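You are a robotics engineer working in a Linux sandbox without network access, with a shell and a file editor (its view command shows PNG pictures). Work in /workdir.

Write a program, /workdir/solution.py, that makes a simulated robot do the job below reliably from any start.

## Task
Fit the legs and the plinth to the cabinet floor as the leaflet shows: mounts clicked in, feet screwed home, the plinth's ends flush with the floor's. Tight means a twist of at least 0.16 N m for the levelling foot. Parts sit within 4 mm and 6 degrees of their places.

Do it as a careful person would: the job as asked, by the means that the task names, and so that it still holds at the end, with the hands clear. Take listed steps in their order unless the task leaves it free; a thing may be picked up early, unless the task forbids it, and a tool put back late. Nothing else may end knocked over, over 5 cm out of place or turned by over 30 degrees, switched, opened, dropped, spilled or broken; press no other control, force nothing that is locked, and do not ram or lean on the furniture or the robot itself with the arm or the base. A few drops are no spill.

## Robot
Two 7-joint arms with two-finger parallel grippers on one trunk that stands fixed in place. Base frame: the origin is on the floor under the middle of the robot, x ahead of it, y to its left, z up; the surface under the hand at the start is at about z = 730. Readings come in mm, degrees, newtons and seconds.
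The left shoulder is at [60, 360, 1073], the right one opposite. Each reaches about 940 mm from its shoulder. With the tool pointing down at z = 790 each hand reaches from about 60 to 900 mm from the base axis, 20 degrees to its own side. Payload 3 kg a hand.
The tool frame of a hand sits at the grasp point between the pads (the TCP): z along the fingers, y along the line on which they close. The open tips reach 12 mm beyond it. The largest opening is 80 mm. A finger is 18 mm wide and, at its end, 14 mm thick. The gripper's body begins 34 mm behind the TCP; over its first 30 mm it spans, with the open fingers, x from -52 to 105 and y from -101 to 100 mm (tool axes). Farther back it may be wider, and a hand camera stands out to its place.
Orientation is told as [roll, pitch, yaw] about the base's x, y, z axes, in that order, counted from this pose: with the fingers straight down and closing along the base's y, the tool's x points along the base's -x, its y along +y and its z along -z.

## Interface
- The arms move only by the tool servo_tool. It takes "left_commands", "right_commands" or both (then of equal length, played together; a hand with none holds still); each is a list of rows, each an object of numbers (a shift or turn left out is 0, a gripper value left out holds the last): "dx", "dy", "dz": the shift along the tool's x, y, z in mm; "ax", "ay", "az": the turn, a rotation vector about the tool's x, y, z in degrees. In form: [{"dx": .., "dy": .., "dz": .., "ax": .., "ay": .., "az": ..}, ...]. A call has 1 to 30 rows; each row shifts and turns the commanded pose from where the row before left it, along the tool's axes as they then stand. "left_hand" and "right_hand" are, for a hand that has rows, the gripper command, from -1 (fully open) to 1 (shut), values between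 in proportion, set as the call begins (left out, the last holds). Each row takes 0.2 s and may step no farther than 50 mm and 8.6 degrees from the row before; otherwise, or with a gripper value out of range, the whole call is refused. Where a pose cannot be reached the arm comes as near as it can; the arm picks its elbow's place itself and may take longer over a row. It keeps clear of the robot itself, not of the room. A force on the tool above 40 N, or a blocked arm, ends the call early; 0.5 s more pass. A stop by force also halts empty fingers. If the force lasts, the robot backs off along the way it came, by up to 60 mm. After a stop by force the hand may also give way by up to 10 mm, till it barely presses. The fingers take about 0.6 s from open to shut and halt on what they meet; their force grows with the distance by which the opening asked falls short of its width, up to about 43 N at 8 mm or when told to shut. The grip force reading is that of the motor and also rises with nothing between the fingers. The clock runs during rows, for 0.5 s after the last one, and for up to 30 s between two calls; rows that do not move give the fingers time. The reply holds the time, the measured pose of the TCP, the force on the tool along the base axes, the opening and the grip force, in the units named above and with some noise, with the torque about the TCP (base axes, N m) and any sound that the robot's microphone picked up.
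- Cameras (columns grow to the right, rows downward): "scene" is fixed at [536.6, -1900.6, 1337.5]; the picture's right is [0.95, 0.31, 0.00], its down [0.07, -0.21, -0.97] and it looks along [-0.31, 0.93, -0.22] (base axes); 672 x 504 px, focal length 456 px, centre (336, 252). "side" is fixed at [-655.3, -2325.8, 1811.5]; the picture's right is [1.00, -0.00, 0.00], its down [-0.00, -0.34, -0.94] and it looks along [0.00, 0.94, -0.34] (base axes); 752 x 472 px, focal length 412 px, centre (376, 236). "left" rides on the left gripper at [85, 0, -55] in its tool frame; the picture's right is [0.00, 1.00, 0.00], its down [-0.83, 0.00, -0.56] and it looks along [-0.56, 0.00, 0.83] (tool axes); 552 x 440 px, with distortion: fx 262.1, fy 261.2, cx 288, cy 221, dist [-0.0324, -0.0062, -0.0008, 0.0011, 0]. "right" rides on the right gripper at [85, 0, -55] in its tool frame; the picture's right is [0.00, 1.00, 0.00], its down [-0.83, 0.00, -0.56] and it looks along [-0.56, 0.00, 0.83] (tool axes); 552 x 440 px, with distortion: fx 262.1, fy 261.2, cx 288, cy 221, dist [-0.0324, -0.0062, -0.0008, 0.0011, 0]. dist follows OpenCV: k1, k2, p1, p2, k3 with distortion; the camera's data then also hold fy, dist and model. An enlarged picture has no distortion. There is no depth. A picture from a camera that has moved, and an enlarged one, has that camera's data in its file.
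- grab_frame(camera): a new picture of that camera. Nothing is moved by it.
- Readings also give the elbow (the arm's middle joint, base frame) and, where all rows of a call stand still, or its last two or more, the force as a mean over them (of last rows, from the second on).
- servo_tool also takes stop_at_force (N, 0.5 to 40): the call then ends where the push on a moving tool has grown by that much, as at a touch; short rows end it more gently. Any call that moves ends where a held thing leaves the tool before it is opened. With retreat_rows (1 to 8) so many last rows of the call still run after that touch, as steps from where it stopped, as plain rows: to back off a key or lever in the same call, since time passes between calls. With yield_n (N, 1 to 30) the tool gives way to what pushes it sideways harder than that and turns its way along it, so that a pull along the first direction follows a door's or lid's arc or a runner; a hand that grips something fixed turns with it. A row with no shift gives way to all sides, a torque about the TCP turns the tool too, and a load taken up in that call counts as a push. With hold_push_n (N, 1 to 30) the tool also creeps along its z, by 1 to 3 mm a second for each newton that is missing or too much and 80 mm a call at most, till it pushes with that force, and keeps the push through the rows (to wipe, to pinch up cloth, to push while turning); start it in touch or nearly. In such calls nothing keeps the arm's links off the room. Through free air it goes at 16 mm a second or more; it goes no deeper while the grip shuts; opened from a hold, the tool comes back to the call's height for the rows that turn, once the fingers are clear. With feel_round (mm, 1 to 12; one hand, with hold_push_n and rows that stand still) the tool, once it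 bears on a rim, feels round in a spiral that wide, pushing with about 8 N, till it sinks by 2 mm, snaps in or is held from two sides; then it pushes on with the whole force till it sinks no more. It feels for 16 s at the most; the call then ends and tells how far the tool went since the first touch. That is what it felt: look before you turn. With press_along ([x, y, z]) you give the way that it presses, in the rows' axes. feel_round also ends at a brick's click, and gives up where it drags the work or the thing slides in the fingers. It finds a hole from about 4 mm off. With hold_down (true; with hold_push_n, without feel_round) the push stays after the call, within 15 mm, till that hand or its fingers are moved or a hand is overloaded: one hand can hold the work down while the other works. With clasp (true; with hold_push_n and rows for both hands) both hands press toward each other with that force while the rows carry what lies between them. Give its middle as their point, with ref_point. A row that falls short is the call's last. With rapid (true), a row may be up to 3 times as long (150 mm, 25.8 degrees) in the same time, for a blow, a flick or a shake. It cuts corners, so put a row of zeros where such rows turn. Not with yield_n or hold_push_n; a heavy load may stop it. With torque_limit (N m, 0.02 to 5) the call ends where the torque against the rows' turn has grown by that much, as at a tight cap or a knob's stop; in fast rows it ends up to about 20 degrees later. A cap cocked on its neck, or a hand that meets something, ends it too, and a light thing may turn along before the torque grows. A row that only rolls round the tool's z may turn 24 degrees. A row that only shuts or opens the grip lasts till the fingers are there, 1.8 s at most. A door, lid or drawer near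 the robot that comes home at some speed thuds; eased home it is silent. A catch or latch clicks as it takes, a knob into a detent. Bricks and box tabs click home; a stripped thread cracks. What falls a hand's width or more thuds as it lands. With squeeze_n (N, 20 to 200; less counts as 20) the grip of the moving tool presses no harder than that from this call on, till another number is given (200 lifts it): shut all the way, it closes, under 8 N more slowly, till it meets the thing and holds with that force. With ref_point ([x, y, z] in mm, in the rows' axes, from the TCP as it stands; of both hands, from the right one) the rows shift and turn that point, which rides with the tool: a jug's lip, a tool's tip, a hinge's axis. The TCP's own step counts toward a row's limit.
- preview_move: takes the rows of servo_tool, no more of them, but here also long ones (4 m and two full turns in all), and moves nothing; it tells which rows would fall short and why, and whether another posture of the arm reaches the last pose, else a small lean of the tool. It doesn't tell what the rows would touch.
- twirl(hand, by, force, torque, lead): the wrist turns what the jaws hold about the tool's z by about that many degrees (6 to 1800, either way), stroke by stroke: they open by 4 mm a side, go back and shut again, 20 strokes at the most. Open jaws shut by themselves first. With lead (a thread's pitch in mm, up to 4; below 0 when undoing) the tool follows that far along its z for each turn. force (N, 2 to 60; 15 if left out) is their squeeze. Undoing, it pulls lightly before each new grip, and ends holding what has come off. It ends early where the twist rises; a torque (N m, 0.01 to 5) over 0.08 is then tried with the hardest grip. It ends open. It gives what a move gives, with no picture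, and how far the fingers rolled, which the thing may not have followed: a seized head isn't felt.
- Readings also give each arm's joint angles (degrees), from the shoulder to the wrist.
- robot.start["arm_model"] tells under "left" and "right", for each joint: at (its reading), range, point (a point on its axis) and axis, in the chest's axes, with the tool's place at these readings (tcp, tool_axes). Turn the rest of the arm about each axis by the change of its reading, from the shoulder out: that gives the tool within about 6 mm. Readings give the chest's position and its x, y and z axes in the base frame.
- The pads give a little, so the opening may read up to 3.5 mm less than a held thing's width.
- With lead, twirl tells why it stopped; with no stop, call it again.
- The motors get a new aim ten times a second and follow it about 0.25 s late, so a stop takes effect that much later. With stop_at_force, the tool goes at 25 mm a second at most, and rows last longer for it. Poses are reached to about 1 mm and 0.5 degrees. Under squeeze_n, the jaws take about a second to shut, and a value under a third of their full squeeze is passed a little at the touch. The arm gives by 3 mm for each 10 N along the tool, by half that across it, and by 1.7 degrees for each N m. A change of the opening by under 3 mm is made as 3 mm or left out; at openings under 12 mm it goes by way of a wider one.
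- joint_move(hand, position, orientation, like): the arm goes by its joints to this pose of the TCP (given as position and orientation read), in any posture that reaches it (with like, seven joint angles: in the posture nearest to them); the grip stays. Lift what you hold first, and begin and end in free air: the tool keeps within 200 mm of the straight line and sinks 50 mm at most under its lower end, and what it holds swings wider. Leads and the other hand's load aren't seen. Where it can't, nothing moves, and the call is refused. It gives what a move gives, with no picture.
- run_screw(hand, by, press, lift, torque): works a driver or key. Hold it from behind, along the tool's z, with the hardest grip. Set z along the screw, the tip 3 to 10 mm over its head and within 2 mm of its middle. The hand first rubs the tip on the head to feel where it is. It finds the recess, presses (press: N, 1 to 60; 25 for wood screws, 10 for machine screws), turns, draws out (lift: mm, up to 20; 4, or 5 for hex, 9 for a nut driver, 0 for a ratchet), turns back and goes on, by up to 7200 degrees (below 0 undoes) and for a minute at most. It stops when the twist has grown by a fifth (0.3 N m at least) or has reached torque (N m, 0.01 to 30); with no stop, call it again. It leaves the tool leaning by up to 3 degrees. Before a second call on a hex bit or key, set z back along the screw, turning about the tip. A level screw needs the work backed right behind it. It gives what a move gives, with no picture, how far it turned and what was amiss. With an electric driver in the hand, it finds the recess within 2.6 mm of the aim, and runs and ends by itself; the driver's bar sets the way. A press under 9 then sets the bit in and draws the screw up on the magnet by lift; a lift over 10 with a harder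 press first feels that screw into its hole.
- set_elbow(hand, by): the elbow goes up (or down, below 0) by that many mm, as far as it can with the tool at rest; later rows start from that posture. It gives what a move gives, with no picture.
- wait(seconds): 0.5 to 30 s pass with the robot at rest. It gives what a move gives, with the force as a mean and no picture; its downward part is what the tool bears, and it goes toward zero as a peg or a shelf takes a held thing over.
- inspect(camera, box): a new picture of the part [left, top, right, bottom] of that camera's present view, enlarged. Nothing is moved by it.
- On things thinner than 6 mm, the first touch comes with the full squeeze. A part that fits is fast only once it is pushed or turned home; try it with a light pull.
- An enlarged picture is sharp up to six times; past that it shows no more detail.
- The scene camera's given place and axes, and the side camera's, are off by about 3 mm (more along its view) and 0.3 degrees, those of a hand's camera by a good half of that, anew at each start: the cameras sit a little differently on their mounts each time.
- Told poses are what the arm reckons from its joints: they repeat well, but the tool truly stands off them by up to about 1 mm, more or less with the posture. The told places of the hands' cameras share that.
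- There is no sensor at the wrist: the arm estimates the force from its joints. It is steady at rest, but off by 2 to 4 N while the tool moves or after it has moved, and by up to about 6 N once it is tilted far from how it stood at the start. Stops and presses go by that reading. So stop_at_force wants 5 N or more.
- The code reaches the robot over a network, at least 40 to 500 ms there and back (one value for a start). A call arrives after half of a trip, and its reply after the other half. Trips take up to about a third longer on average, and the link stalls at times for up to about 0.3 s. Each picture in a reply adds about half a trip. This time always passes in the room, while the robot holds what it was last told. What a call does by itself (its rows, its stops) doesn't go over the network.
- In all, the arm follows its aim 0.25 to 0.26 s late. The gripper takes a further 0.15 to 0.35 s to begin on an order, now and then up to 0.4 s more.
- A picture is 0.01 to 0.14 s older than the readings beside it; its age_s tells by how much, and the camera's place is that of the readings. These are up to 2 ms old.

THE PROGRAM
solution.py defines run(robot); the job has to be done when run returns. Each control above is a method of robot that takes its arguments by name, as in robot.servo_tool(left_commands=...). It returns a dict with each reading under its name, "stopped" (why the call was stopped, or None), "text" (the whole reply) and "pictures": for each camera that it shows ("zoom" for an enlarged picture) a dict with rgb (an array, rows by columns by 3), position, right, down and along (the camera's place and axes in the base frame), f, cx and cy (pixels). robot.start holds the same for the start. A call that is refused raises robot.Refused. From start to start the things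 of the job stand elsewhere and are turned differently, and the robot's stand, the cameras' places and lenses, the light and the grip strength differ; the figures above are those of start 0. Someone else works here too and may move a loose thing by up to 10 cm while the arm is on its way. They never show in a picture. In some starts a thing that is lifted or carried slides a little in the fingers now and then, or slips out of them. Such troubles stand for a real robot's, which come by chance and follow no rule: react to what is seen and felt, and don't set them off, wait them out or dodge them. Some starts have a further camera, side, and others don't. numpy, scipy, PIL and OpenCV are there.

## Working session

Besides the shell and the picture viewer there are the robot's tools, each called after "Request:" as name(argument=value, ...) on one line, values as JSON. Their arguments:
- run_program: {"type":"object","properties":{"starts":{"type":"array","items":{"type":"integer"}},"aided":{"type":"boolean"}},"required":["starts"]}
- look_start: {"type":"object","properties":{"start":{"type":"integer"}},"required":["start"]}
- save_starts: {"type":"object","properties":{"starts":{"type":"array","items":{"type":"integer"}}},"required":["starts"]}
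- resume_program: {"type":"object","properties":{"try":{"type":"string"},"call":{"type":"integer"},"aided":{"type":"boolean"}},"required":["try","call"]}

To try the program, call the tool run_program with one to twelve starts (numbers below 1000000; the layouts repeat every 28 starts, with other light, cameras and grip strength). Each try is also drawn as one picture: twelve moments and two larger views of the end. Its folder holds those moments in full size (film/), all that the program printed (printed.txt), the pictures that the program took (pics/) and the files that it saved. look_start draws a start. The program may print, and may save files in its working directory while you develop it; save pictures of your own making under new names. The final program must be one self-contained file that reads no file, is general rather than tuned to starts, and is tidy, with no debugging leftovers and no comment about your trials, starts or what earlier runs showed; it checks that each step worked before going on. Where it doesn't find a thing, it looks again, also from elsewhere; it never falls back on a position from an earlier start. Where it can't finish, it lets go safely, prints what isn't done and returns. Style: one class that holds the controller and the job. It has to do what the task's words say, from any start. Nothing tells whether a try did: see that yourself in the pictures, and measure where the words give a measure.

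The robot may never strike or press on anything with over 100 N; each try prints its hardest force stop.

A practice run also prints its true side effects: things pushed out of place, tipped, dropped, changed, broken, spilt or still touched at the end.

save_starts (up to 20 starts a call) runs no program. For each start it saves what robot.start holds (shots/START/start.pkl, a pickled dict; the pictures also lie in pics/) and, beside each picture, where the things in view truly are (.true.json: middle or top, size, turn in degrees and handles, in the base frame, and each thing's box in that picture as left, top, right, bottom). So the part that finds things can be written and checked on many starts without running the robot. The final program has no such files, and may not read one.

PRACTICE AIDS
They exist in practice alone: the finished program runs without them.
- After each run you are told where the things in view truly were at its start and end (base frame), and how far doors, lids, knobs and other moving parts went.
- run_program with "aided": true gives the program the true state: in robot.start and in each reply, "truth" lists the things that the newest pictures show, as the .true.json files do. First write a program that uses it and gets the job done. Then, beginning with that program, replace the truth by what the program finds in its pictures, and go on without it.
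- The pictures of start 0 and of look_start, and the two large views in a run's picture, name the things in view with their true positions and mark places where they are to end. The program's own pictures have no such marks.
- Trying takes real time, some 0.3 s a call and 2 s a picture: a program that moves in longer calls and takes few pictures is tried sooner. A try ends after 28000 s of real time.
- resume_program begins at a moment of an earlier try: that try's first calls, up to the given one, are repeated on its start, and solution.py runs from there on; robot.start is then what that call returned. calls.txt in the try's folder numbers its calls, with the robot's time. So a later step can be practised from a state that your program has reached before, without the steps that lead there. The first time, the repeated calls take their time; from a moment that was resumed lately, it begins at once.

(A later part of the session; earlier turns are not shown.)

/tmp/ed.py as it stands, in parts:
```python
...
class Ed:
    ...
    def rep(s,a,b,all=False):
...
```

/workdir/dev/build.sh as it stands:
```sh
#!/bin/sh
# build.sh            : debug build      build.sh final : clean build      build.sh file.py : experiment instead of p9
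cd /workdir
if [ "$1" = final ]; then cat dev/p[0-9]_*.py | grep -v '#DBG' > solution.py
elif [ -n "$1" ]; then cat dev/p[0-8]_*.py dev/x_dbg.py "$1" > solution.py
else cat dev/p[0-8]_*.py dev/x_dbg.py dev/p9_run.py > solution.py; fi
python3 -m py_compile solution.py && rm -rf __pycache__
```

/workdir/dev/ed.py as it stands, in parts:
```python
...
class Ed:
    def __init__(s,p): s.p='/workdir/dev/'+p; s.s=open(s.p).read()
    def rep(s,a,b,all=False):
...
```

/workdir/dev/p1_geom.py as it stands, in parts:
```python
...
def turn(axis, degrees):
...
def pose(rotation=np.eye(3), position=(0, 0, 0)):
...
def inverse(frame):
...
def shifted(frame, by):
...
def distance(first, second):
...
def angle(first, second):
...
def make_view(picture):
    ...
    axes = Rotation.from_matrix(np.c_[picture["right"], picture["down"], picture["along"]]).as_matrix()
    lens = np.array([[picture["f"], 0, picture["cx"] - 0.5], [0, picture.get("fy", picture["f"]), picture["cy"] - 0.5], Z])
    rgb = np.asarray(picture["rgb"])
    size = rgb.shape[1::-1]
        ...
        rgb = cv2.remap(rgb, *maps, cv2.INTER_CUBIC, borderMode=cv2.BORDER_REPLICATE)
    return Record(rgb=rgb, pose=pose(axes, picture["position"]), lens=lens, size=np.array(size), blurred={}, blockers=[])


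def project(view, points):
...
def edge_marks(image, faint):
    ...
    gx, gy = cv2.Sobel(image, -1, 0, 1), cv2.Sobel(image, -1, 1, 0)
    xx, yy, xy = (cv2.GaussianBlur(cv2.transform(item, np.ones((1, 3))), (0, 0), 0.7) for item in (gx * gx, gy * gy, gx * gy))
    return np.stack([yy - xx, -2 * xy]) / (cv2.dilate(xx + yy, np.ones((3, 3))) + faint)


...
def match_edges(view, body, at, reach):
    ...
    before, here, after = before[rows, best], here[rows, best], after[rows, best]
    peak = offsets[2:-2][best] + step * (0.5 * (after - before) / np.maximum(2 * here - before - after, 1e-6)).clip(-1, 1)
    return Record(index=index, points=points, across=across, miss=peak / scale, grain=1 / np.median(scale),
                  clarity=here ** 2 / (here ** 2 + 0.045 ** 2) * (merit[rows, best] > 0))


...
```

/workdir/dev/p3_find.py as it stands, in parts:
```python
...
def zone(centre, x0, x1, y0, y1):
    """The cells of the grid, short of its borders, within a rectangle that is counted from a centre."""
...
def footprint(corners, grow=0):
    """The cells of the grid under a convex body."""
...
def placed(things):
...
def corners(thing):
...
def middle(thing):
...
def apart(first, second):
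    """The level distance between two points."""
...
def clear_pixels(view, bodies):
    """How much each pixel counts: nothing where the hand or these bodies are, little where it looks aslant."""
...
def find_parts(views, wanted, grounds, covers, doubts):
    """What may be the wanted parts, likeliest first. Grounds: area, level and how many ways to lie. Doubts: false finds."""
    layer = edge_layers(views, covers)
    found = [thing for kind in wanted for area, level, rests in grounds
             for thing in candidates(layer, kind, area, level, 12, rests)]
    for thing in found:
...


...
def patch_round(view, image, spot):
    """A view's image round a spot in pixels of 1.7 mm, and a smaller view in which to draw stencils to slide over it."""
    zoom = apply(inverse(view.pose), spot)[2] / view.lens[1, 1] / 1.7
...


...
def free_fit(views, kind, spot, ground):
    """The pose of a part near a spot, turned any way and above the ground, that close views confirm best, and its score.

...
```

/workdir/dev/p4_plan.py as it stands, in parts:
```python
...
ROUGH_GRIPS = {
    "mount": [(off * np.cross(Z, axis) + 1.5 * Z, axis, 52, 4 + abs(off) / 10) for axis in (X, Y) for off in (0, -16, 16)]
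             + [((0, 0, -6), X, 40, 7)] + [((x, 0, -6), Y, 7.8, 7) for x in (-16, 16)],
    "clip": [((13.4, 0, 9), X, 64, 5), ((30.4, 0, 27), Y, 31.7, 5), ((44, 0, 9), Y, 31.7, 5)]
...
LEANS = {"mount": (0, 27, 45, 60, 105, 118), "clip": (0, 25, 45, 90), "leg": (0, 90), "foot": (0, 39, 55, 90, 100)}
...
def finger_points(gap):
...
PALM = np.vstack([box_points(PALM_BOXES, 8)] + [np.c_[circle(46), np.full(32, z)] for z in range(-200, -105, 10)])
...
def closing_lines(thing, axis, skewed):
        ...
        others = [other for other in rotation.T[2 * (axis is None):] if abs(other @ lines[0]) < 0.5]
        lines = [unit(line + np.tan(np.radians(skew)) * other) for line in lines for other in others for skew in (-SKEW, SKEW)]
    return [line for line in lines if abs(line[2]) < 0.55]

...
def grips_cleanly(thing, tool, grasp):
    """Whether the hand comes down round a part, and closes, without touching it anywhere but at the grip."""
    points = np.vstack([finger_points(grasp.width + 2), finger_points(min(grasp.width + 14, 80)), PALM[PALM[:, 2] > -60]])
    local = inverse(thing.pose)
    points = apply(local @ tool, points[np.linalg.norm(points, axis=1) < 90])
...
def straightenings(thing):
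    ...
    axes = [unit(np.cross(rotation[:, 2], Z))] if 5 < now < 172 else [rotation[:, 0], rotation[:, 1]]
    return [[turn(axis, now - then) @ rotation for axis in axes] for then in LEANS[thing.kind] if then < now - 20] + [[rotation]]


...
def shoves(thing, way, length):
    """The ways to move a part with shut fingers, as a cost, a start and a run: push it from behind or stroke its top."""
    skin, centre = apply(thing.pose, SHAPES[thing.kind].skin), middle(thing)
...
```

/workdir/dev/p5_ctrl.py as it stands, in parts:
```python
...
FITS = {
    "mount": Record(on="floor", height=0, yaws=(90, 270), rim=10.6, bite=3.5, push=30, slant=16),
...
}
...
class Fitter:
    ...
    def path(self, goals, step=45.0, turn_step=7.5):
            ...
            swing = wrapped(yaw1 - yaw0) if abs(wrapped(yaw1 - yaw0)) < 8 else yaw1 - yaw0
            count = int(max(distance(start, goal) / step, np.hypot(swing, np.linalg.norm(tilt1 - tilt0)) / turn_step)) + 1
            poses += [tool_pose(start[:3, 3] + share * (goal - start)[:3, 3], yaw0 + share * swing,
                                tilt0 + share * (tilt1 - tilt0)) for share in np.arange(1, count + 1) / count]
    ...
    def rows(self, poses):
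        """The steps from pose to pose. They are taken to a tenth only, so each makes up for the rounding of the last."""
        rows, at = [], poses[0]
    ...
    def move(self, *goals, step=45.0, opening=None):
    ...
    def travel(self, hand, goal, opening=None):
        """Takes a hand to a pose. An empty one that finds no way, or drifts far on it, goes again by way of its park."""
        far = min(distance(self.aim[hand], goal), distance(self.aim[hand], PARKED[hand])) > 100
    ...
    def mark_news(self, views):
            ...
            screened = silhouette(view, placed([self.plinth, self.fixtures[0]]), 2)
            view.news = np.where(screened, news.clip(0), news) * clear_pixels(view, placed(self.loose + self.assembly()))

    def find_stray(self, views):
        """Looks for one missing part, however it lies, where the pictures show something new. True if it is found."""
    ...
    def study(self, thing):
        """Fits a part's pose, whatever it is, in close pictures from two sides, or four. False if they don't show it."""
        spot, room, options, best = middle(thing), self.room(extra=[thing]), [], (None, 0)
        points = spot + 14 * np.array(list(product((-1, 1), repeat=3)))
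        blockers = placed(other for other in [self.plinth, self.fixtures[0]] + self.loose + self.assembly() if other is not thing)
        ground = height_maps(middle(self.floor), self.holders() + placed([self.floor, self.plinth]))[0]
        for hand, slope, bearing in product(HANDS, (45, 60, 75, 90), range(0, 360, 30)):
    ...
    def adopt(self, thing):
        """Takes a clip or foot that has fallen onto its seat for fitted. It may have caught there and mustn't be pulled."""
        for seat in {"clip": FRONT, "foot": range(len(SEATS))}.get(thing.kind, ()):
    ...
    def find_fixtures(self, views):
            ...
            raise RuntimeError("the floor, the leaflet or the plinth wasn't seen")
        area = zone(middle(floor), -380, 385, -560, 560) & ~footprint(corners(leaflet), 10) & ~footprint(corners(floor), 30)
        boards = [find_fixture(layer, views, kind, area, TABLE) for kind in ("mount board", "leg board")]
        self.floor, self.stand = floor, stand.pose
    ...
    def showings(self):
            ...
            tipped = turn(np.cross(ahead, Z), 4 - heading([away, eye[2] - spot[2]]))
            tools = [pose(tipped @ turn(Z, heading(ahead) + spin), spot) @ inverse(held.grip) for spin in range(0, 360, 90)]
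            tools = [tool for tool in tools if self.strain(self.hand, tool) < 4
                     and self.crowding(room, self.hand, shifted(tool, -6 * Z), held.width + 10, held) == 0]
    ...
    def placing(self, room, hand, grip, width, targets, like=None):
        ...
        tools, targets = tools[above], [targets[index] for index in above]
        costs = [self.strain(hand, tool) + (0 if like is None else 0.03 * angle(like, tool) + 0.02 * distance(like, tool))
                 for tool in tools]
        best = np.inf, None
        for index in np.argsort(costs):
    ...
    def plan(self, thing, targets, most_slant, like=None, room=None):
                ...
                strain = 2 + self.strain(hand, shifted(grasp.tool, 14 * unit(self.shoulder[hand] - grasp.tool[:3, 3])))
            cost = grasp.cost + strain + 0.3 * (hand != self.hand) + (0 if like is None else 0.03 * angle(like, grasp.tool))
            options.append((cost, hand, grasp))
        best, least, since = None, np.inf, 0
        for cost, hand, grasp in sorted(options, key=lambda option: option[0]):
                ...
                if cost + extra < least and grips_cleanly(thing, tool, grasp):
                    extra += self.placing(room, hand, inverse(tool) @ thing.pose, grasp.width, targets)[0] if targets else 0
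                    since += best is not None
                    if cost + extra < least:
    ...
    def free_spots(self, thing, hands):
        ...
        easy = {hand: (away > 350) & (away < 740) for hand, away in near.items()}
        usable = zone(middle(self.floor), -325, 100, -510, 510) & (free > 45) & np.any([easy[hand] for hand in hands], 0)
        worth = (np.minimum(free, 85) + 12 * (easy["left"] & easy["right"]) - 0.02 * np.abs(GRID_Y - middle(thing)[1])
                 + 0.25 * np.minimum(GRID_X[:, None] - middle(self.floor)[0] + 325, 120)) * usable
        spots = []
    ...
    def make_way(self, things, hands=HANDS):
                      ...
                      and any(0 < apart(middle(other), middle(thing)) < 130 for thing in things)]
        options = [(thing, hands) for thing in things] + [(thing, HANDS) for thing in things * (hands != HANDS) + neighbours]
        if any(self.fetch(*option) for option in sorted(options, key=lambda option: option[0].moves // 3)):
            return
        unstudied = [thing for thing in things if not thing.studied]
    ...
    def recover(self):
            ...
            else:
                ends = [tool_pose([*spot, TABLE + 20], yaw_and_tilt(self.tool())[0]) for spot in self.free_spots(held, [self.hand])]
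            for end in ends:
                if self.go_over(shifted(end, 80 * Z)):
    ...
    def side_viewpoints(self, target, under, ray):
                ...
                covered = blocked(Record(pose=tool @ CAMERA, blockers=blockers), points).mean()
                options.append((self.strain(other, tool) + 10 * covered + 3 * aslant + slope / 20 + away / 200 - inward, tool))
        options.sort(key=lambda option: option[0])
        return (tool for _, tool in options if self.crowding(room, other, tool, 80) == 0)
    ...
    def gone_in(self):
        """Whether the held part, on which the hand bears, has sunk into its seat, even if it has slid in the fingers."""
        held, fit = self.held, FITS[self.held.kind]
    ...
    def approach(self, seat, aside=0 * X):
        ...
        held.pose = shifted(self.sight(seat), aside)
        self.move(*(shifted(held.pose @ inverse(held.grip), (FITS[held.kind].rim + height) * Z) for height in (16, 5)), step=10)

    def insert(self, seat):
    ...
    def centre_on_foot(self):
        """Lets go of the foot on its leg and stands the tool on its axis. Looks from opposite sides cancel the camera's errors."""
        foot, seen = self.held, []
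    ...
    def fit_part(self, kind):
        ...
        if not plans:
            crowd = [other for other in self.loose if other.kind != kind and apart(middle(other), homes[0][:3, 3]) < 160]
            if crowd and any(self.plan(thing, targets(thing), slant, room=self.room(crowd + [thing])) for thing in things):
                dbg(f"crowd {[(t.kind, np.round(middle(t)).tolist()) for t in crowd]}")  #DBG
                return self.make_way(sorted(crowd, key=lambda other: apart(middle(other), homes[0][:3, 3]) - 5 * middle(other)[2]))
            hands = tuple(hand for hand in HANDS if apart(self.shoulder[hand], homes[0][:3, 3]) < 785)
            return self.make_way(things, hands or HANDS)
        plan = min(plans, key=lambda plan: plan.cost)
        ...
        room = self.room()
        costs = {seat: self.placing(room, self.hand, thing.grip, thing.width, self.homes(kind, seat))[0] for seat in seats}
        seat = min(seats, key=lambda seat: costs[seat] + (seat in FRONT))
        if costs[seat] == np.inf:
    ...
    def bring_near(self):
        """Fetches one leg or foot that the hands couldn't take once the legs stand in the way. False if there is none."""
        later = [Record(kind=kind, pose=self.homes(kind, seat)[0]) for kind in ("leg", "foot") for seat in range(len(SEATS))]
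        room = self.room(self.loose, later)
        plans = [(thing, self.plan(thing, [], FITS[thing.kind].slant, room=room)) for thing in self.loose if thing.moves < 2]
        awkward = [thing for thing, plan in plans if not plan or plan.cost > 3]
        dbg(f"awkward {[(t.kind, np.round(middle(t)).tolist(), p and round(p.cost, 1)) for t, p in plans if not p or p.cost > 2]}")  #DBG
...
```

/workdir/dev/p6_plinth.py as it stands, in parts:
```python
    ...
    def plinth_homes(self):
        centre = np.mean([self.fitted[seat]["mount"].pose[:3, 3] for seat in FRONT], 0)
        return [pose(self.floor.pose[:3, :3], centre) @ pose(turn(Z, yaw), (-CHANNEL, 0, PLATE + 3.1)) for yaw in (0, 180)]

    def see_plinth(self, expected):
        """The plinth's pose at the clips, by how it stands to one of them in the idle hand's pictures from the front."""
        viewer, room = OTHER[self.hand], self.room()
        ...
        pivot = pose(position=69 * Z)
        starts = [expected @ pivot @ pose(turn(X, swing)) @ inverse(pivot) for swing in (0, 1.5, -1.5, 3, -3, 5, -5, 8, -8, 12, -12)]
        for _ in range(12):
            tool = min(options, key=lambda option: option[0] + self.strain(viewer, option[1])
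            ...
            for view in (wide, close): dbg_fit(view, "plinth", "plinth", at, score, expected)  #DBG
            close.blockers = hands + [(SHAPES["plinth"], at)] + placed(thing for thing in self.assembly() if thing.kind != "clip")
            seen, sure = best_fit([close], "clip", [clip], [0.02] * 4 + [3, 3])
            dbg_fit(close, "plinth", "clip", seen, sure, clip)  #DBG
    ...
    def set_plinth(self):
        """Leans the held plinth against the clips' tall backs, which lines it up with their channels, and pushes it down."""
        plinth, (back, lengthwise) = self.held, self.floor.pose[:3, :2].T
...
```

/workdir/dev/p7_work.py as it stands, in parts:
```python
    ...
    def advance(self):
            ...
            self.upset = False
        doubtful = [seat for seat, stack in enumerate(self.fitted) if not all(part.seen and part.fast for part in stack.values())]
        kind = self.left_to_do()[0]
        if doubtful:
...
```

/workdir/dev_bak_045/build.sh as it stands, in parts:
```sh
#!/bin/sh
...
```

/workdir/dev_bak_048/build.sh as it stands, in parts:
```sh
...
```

```bash
cd /workdir && python3 - <<'P'
import sys
sys.path.insert(0,'/workdir/dev')
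from ed import Ed
e=Ed('p1_geom.py')
e.rep('''    lens = np.array([[picture["f"], 0, picture["cx"] - 0.5], [0, picture.get("fy", picture["f"]), picture["cy"] - 0.5], Z])
''','''    fx, fy = picture["f"], picture.get("fy", picture["f"])
    lens = np.array([[fx, 0, picture["cx"] - 0.5], [0, fy, picture["cy"] - 0.5], Z])
''')
e.rep('''    return Record(rgb=rgb, pose=pose(axes, picture["position"]), lens=lens, size=np.array(size), blurred={}, blockers=[])
''','''    return Record(rgb=rgb, pose=pose(axes, picture["position"]), lens=lens, size=np.array(size),
                  blurred={}, blockers=[])
''')
e.rep("(0, 0), 0.7) for item in (gx * gx","(0, 0), 0.7)\n                  for item in (gx * gx")
e.rep('''    peak = offsets[2:-2][best] + step * (0.5 * (after - before) / np.maximum(2 * here - before - after, 1e-6)).clip(-1, 1)
''','''    between = 0.5 * (after - before) / np.maximum(2 * here - before - after, 1e-6)
    peak = offsets[2:-2][best] + step * between.clip(-1, 1)
''')
e=Ed('p3_find.py')
e.rep('''likeliest first. Grounds: area, level and how many ways to lie. Doubts: false finds."""''','''likeliest first.

    Grounds hold an area, its level and how many ways to lie count there; doubts are finds that proved false.
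    """''')
e.rep("in pixels of 1.7 mm, and a smaller view in which to draw stencils to slide over it.","in pixels of 1.7 mm, and a smaller view for the stencils that slide over it.")
e.rep("The pose of a part near a spot, turned any way and above the ground, that close views confirm best, and its score.","Of all poses of a part near a spot and above the ground, the one that close views confirm best, and its score.")
e=Ed('p4_plan.py')
e.rep("4 + abs(off) / 10) for axis in (X, Y)","4 + abs(off) / 10)\n              for axis in (X, Y)")
e.rep("* other) for line in lines for other","* other)\n                 for line in lines for other")
e.rep("finger_points(min(grasp.width + 14, 80)), PALM[","finger_points(min(grasp.width + 14, 80)),\n                        PALM[")
e.rep('''    return [[turn(axis, now - then) @ rotation for axis in axes] for then in LEANS[thing.kind] if then < now - 20] + [[rotation]]
''','''    leans = [then for then in LEANS[thing.kind] if then < now - 20]
    return [[turn(axis, now - then) @ rotation for axis in axes] for then in leans] + [[rotation]]
''')
e.rep("The ways to move a part with shut fingers, as a cost, a start and a run: push it from behind or stroke its top.","The cost, start and run of each way to move a part with shut fingers: push it from behind or stroke its top.")
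e=Ed('p5_ctrl.py')
e.rep('''            count = int(max(distance(start, goal) / step, np.hypot(swing, np.linalg.norm(tilt1 - tilt0)) / turn_step)) + 1
''','''            degrees = np.hypot(swing, np.linalg.norm(tilt1 - tilt0))
            count = int(max(distance(start, goal) / step, degrees / turn_step)) + 1
''')
e.rep("They are taken to a tenth only, so each makes up for the rounding of the last.","They are taken to a tenth only, so each makes up for the last's rounding.")
e.rep("An empty one that finds no way, or drifts far on it, goes again by way of its park.","An empty one that finds no way, or drifts far, goes again by way of its park.")
e.rep('''            view.news = np.where(screened, news.clip(0), news) * clear_pixels(view, placed(self.loose + self.assembly()))
''','''            view.news = np.where(screened, news.clip(0), news)
            view.news *= clear_pixels(view, placed(self.loose + self.assembly()))
''')
e.rep("in close pictures from two sides, or four. False if they don't show it.","in close pictures from two or four sides. False if it isn't there.")
e.rep('''        blockers = placed(other for other in [self.plinth, self.fixtures[0]] + self.loose + self.assembly() if other is not thing)
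''','''        others = [self.plinth, self.fixtures[0]] + self.loose + self.assembly()
        blockers = placed(other for other in others if other is not thing)
''')
e.rep("Takes a clip or foot that has fallen onto its seat for fitted. It may have caught there and mustn't be pulled.","Takes a clip or foot that has fallen onto its seat for fitted: it may have caught and mustn't be pulled.")
e.rep('''        area = zone(middle(floor), -380, 385, -560, 560) & ~footprint(corners(leaflet), 10) & ~footprint(corners(floor), 30)
''','''        area = zone(middle(floor), -380, 385, -560, 560) & ~footprint(corners(floor), 30)
        area &= ~footprint(corners(leaflet), 10)
''')
e.rep("spot) @ inverse(held.grip) for spin in range(0, 360, 90)]","spot) @ inverse(held.grip)\n                     for spin in range(0, 360, 90)]")
e.rep('''        costs = [self.strain(hand, tool) + (0 if like is None else 0.03 * angle(like, tool) + 0.02 * distance(like, tool))
                 for tool in tools]
''','''        costs = [self.strain(hand, tool) for tool in tools]
        if like is not None:
            costs = [cost + 0.03 * angle(like, tool) + 0.02 * distance(like, tool) for cost, tool in zip(costs, tools)]
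''')
e.rep('''            cost = grasp.cost + strain + 0.3 * (hand != self.hand) + (0 if like is None else 0.03 * angle(like, grasp.tool))
            options.append((cost, hand, grasp))
''','''            change = 0.3 * (hand != self.hand) + (0 if like is None else 0.03 * angle(like, grasp.tool))
            options.append((grasp.cost + strain + change, hand, grasp))
''')
e.rep('''                    extra += self.placing(room, hand, inverse(tool) @ thing.pose, grasp.width, targets)[0] if targets else 0
''','''                    if targets:
                        extra += self.placing(room, hand, inverse(tool) @ thing.pose, grasp.width, targets)[0]
''')
e.rep('''        usable = zone(middle(self.floor), -325, 100, -510, 510) & (free > 45) & np.any([easy[hand] for hand in hands], 0)
''','''        usable = zone(middle(self.floor), -325, 100, -510, 510) & (free > 45)
        usable &= np.any([easy[hand] for hand in hands], 0)
''')
e.rep('''        options = [(thing, hands) for thing in things] + [(thing, HANDS) for thing in things * (hands != HANDS) + neighbours]
''','''        options = [(thing, hands) for thing in things]
        options += [(thing, HANDS) for thing in things * (hands != HANDS) + neighbours]
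''')
e.rep('''                ends = [tool_pose([*spot, TABLE + 20], yaw_and_tilt(self.tool())[0]) for spot in self.free_spots(held, [self.hand])]
''','''                yaw = yaw_and_tilt(self.tool())[0]
                ends = [tool_pose([*spot, TABLE + 20], yaw) for spot in self.free_spots(held, [self.hand])]
''')
e.rep('''                options.append((self.strain(other, tool) + 10 * covered + 3 * aslant + slope / 20 + away / 200 - inward, tool))
''','''                cost = 10 * covered + 3 * aslant + slope / 20 + away / 200 - inward
                options.append((self.strain(other, tool) + cost, tool))
''')
e.rep("Whether the held part, on which the hand bears, has sunk into its seat, even if it has slid in the fingers.","Whether the held part, on which the hand bears, has sunk into its seat; it may have slid in the fingers.")
e.rep('''        self.move(*(shifted(held.pose @ inverse(held.grip), (FITS[held.kind].rim + height) * Z) for height in (16, 5)), step=10)
''','''        on_rim = shifted(held.pose @ inverse(held.grip), FITS[held.kind].rim * Z)
        self.move(shifted(on_rim, 16 * Z), shifted(on_rim, 5 * Z), step=10)
''')
e.rep('''Lets go of the foot on its leg and stands the tool on its axis. Looks from opposite sides cancel the camera's errors."""''',
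'''Lets go of the foot on its leg and stands the tool on its axis, as it is seen from two opposite sides."""''')
e.rep('''            crowd = [other for other in self.loose if other.kind != kind and apart(middle(other), homes[0][:3, 3]) < 160]
            if crowd and any(self.plan(thing, targets(thing), slant, room=self.room(crowd + [thing])) for thing in things):
''','''            place = homes[0][:3, 3]
            crowd = [other for other in self.loose if other.kind != kind and apart(middle(other), place) < 160]
            if crowd and any(self.plan(each, targets(each), slant, room=self.room(crowd + [each])) for each in things):
''')
e.rep('''                return self.make_way(sorted(crowd, key=lambda other: apart(middle(other), homes[0][:3, 3]) - 5 * middle(other)[2]))
            hands = tuple(hand for hand in HANDS if apart(self.shoulder[hand], homes[0][:3, 3]) < 785)
''','''                crowd.sort(key=lambda other: apart(middle(other), place) - 5 * middle(other)[2])
                return self.make_way(crowd)
            hands = tuple(hand for hand in HANDS if apart(self.shoulder[hand], place) < 785)
''')
e.rep("self.homes(kind, seat))[0] for seat in seats}","self.homes(kind, seat))[0]\n                 for seat in seats}")
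e.rep("Fetches one leg or foot that the hands couldn't take once the legs stand in the way. False if there is none.","Fetches one leg or foot that would be out of reach once the legs stand in the way. False if there is none.")
e.rep('''self.homes(kind, seat)[0]) for kind in ("leg", "foot") for seat''','''self.homes(kind, seat)[0])
                 for kind in ("leg", "foot") for seat''')
e.rep("slant, room=room)) for thing in self.loose if thing.moves < 2]","slant, room=room))\n                 for thing in self.loose if thing.moves < 2]")
e=Ed('p6_plinth.py')
e.rep("(-CHANNEL, 0, PLATE + 3.1)) for yaw in (0, 180)]","(-CHANNEL, 0, PLATE + 3.1))\n                for yaw in (0, 180)]")
e.rep("in the idle hand's pictures from the front.","in the idle hand's view from the front.")
e.rep("@ inverse(pivot) for swing in","@ inverse(pivot)\n                  for swing in")
e.rep('''            close.blockers = hands + [(SHAPES["plinth"], at)] + placed(thing for thing in self.assembly() if thing.kind != "clip")
''','''            close.blockers = hands + placed(thing for thing in self.assembly() if thing.kind != "clip")
            close.blockers.append((SHAPES["plinth"], at))
''')
e.rep("Leans the held plinth against the clips' tall backs, which lines it up with their channels, and pushes it down.","Leans the held plinth on the clips' tall backs, which lines it up with their channels, and pushes it down.")
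e=Ed('p7_work.py')
e.rep("enumerate(self.fitted) if not all(","enumerate(self.fitted)\n                    if not all(")
P
tail -c 100 dev/p6_plinth.py | od -c | tail -2; dev/build.sh final; awk 'length>120' solution.py; grep -n -B2 "the whole job" solution.py
```

```text
0000140   h   (   )  \n
0000144
2083-            if self.held:
2084-                self.set_plinth()
2085:    # ------------------------------------------------------------ the whole job
```

```bash
cd /workdir && sed -i '1i\\' dev/p7_work.py && dev/build.sh
python3 /tmp/t1.py | tail -3
```

```text
pick leg [ 545. -127.  769.] left 0.0 None
  to [384.   2. 769.] 0.0
pick clip [446. 355. 747.] left 3.1 16
```

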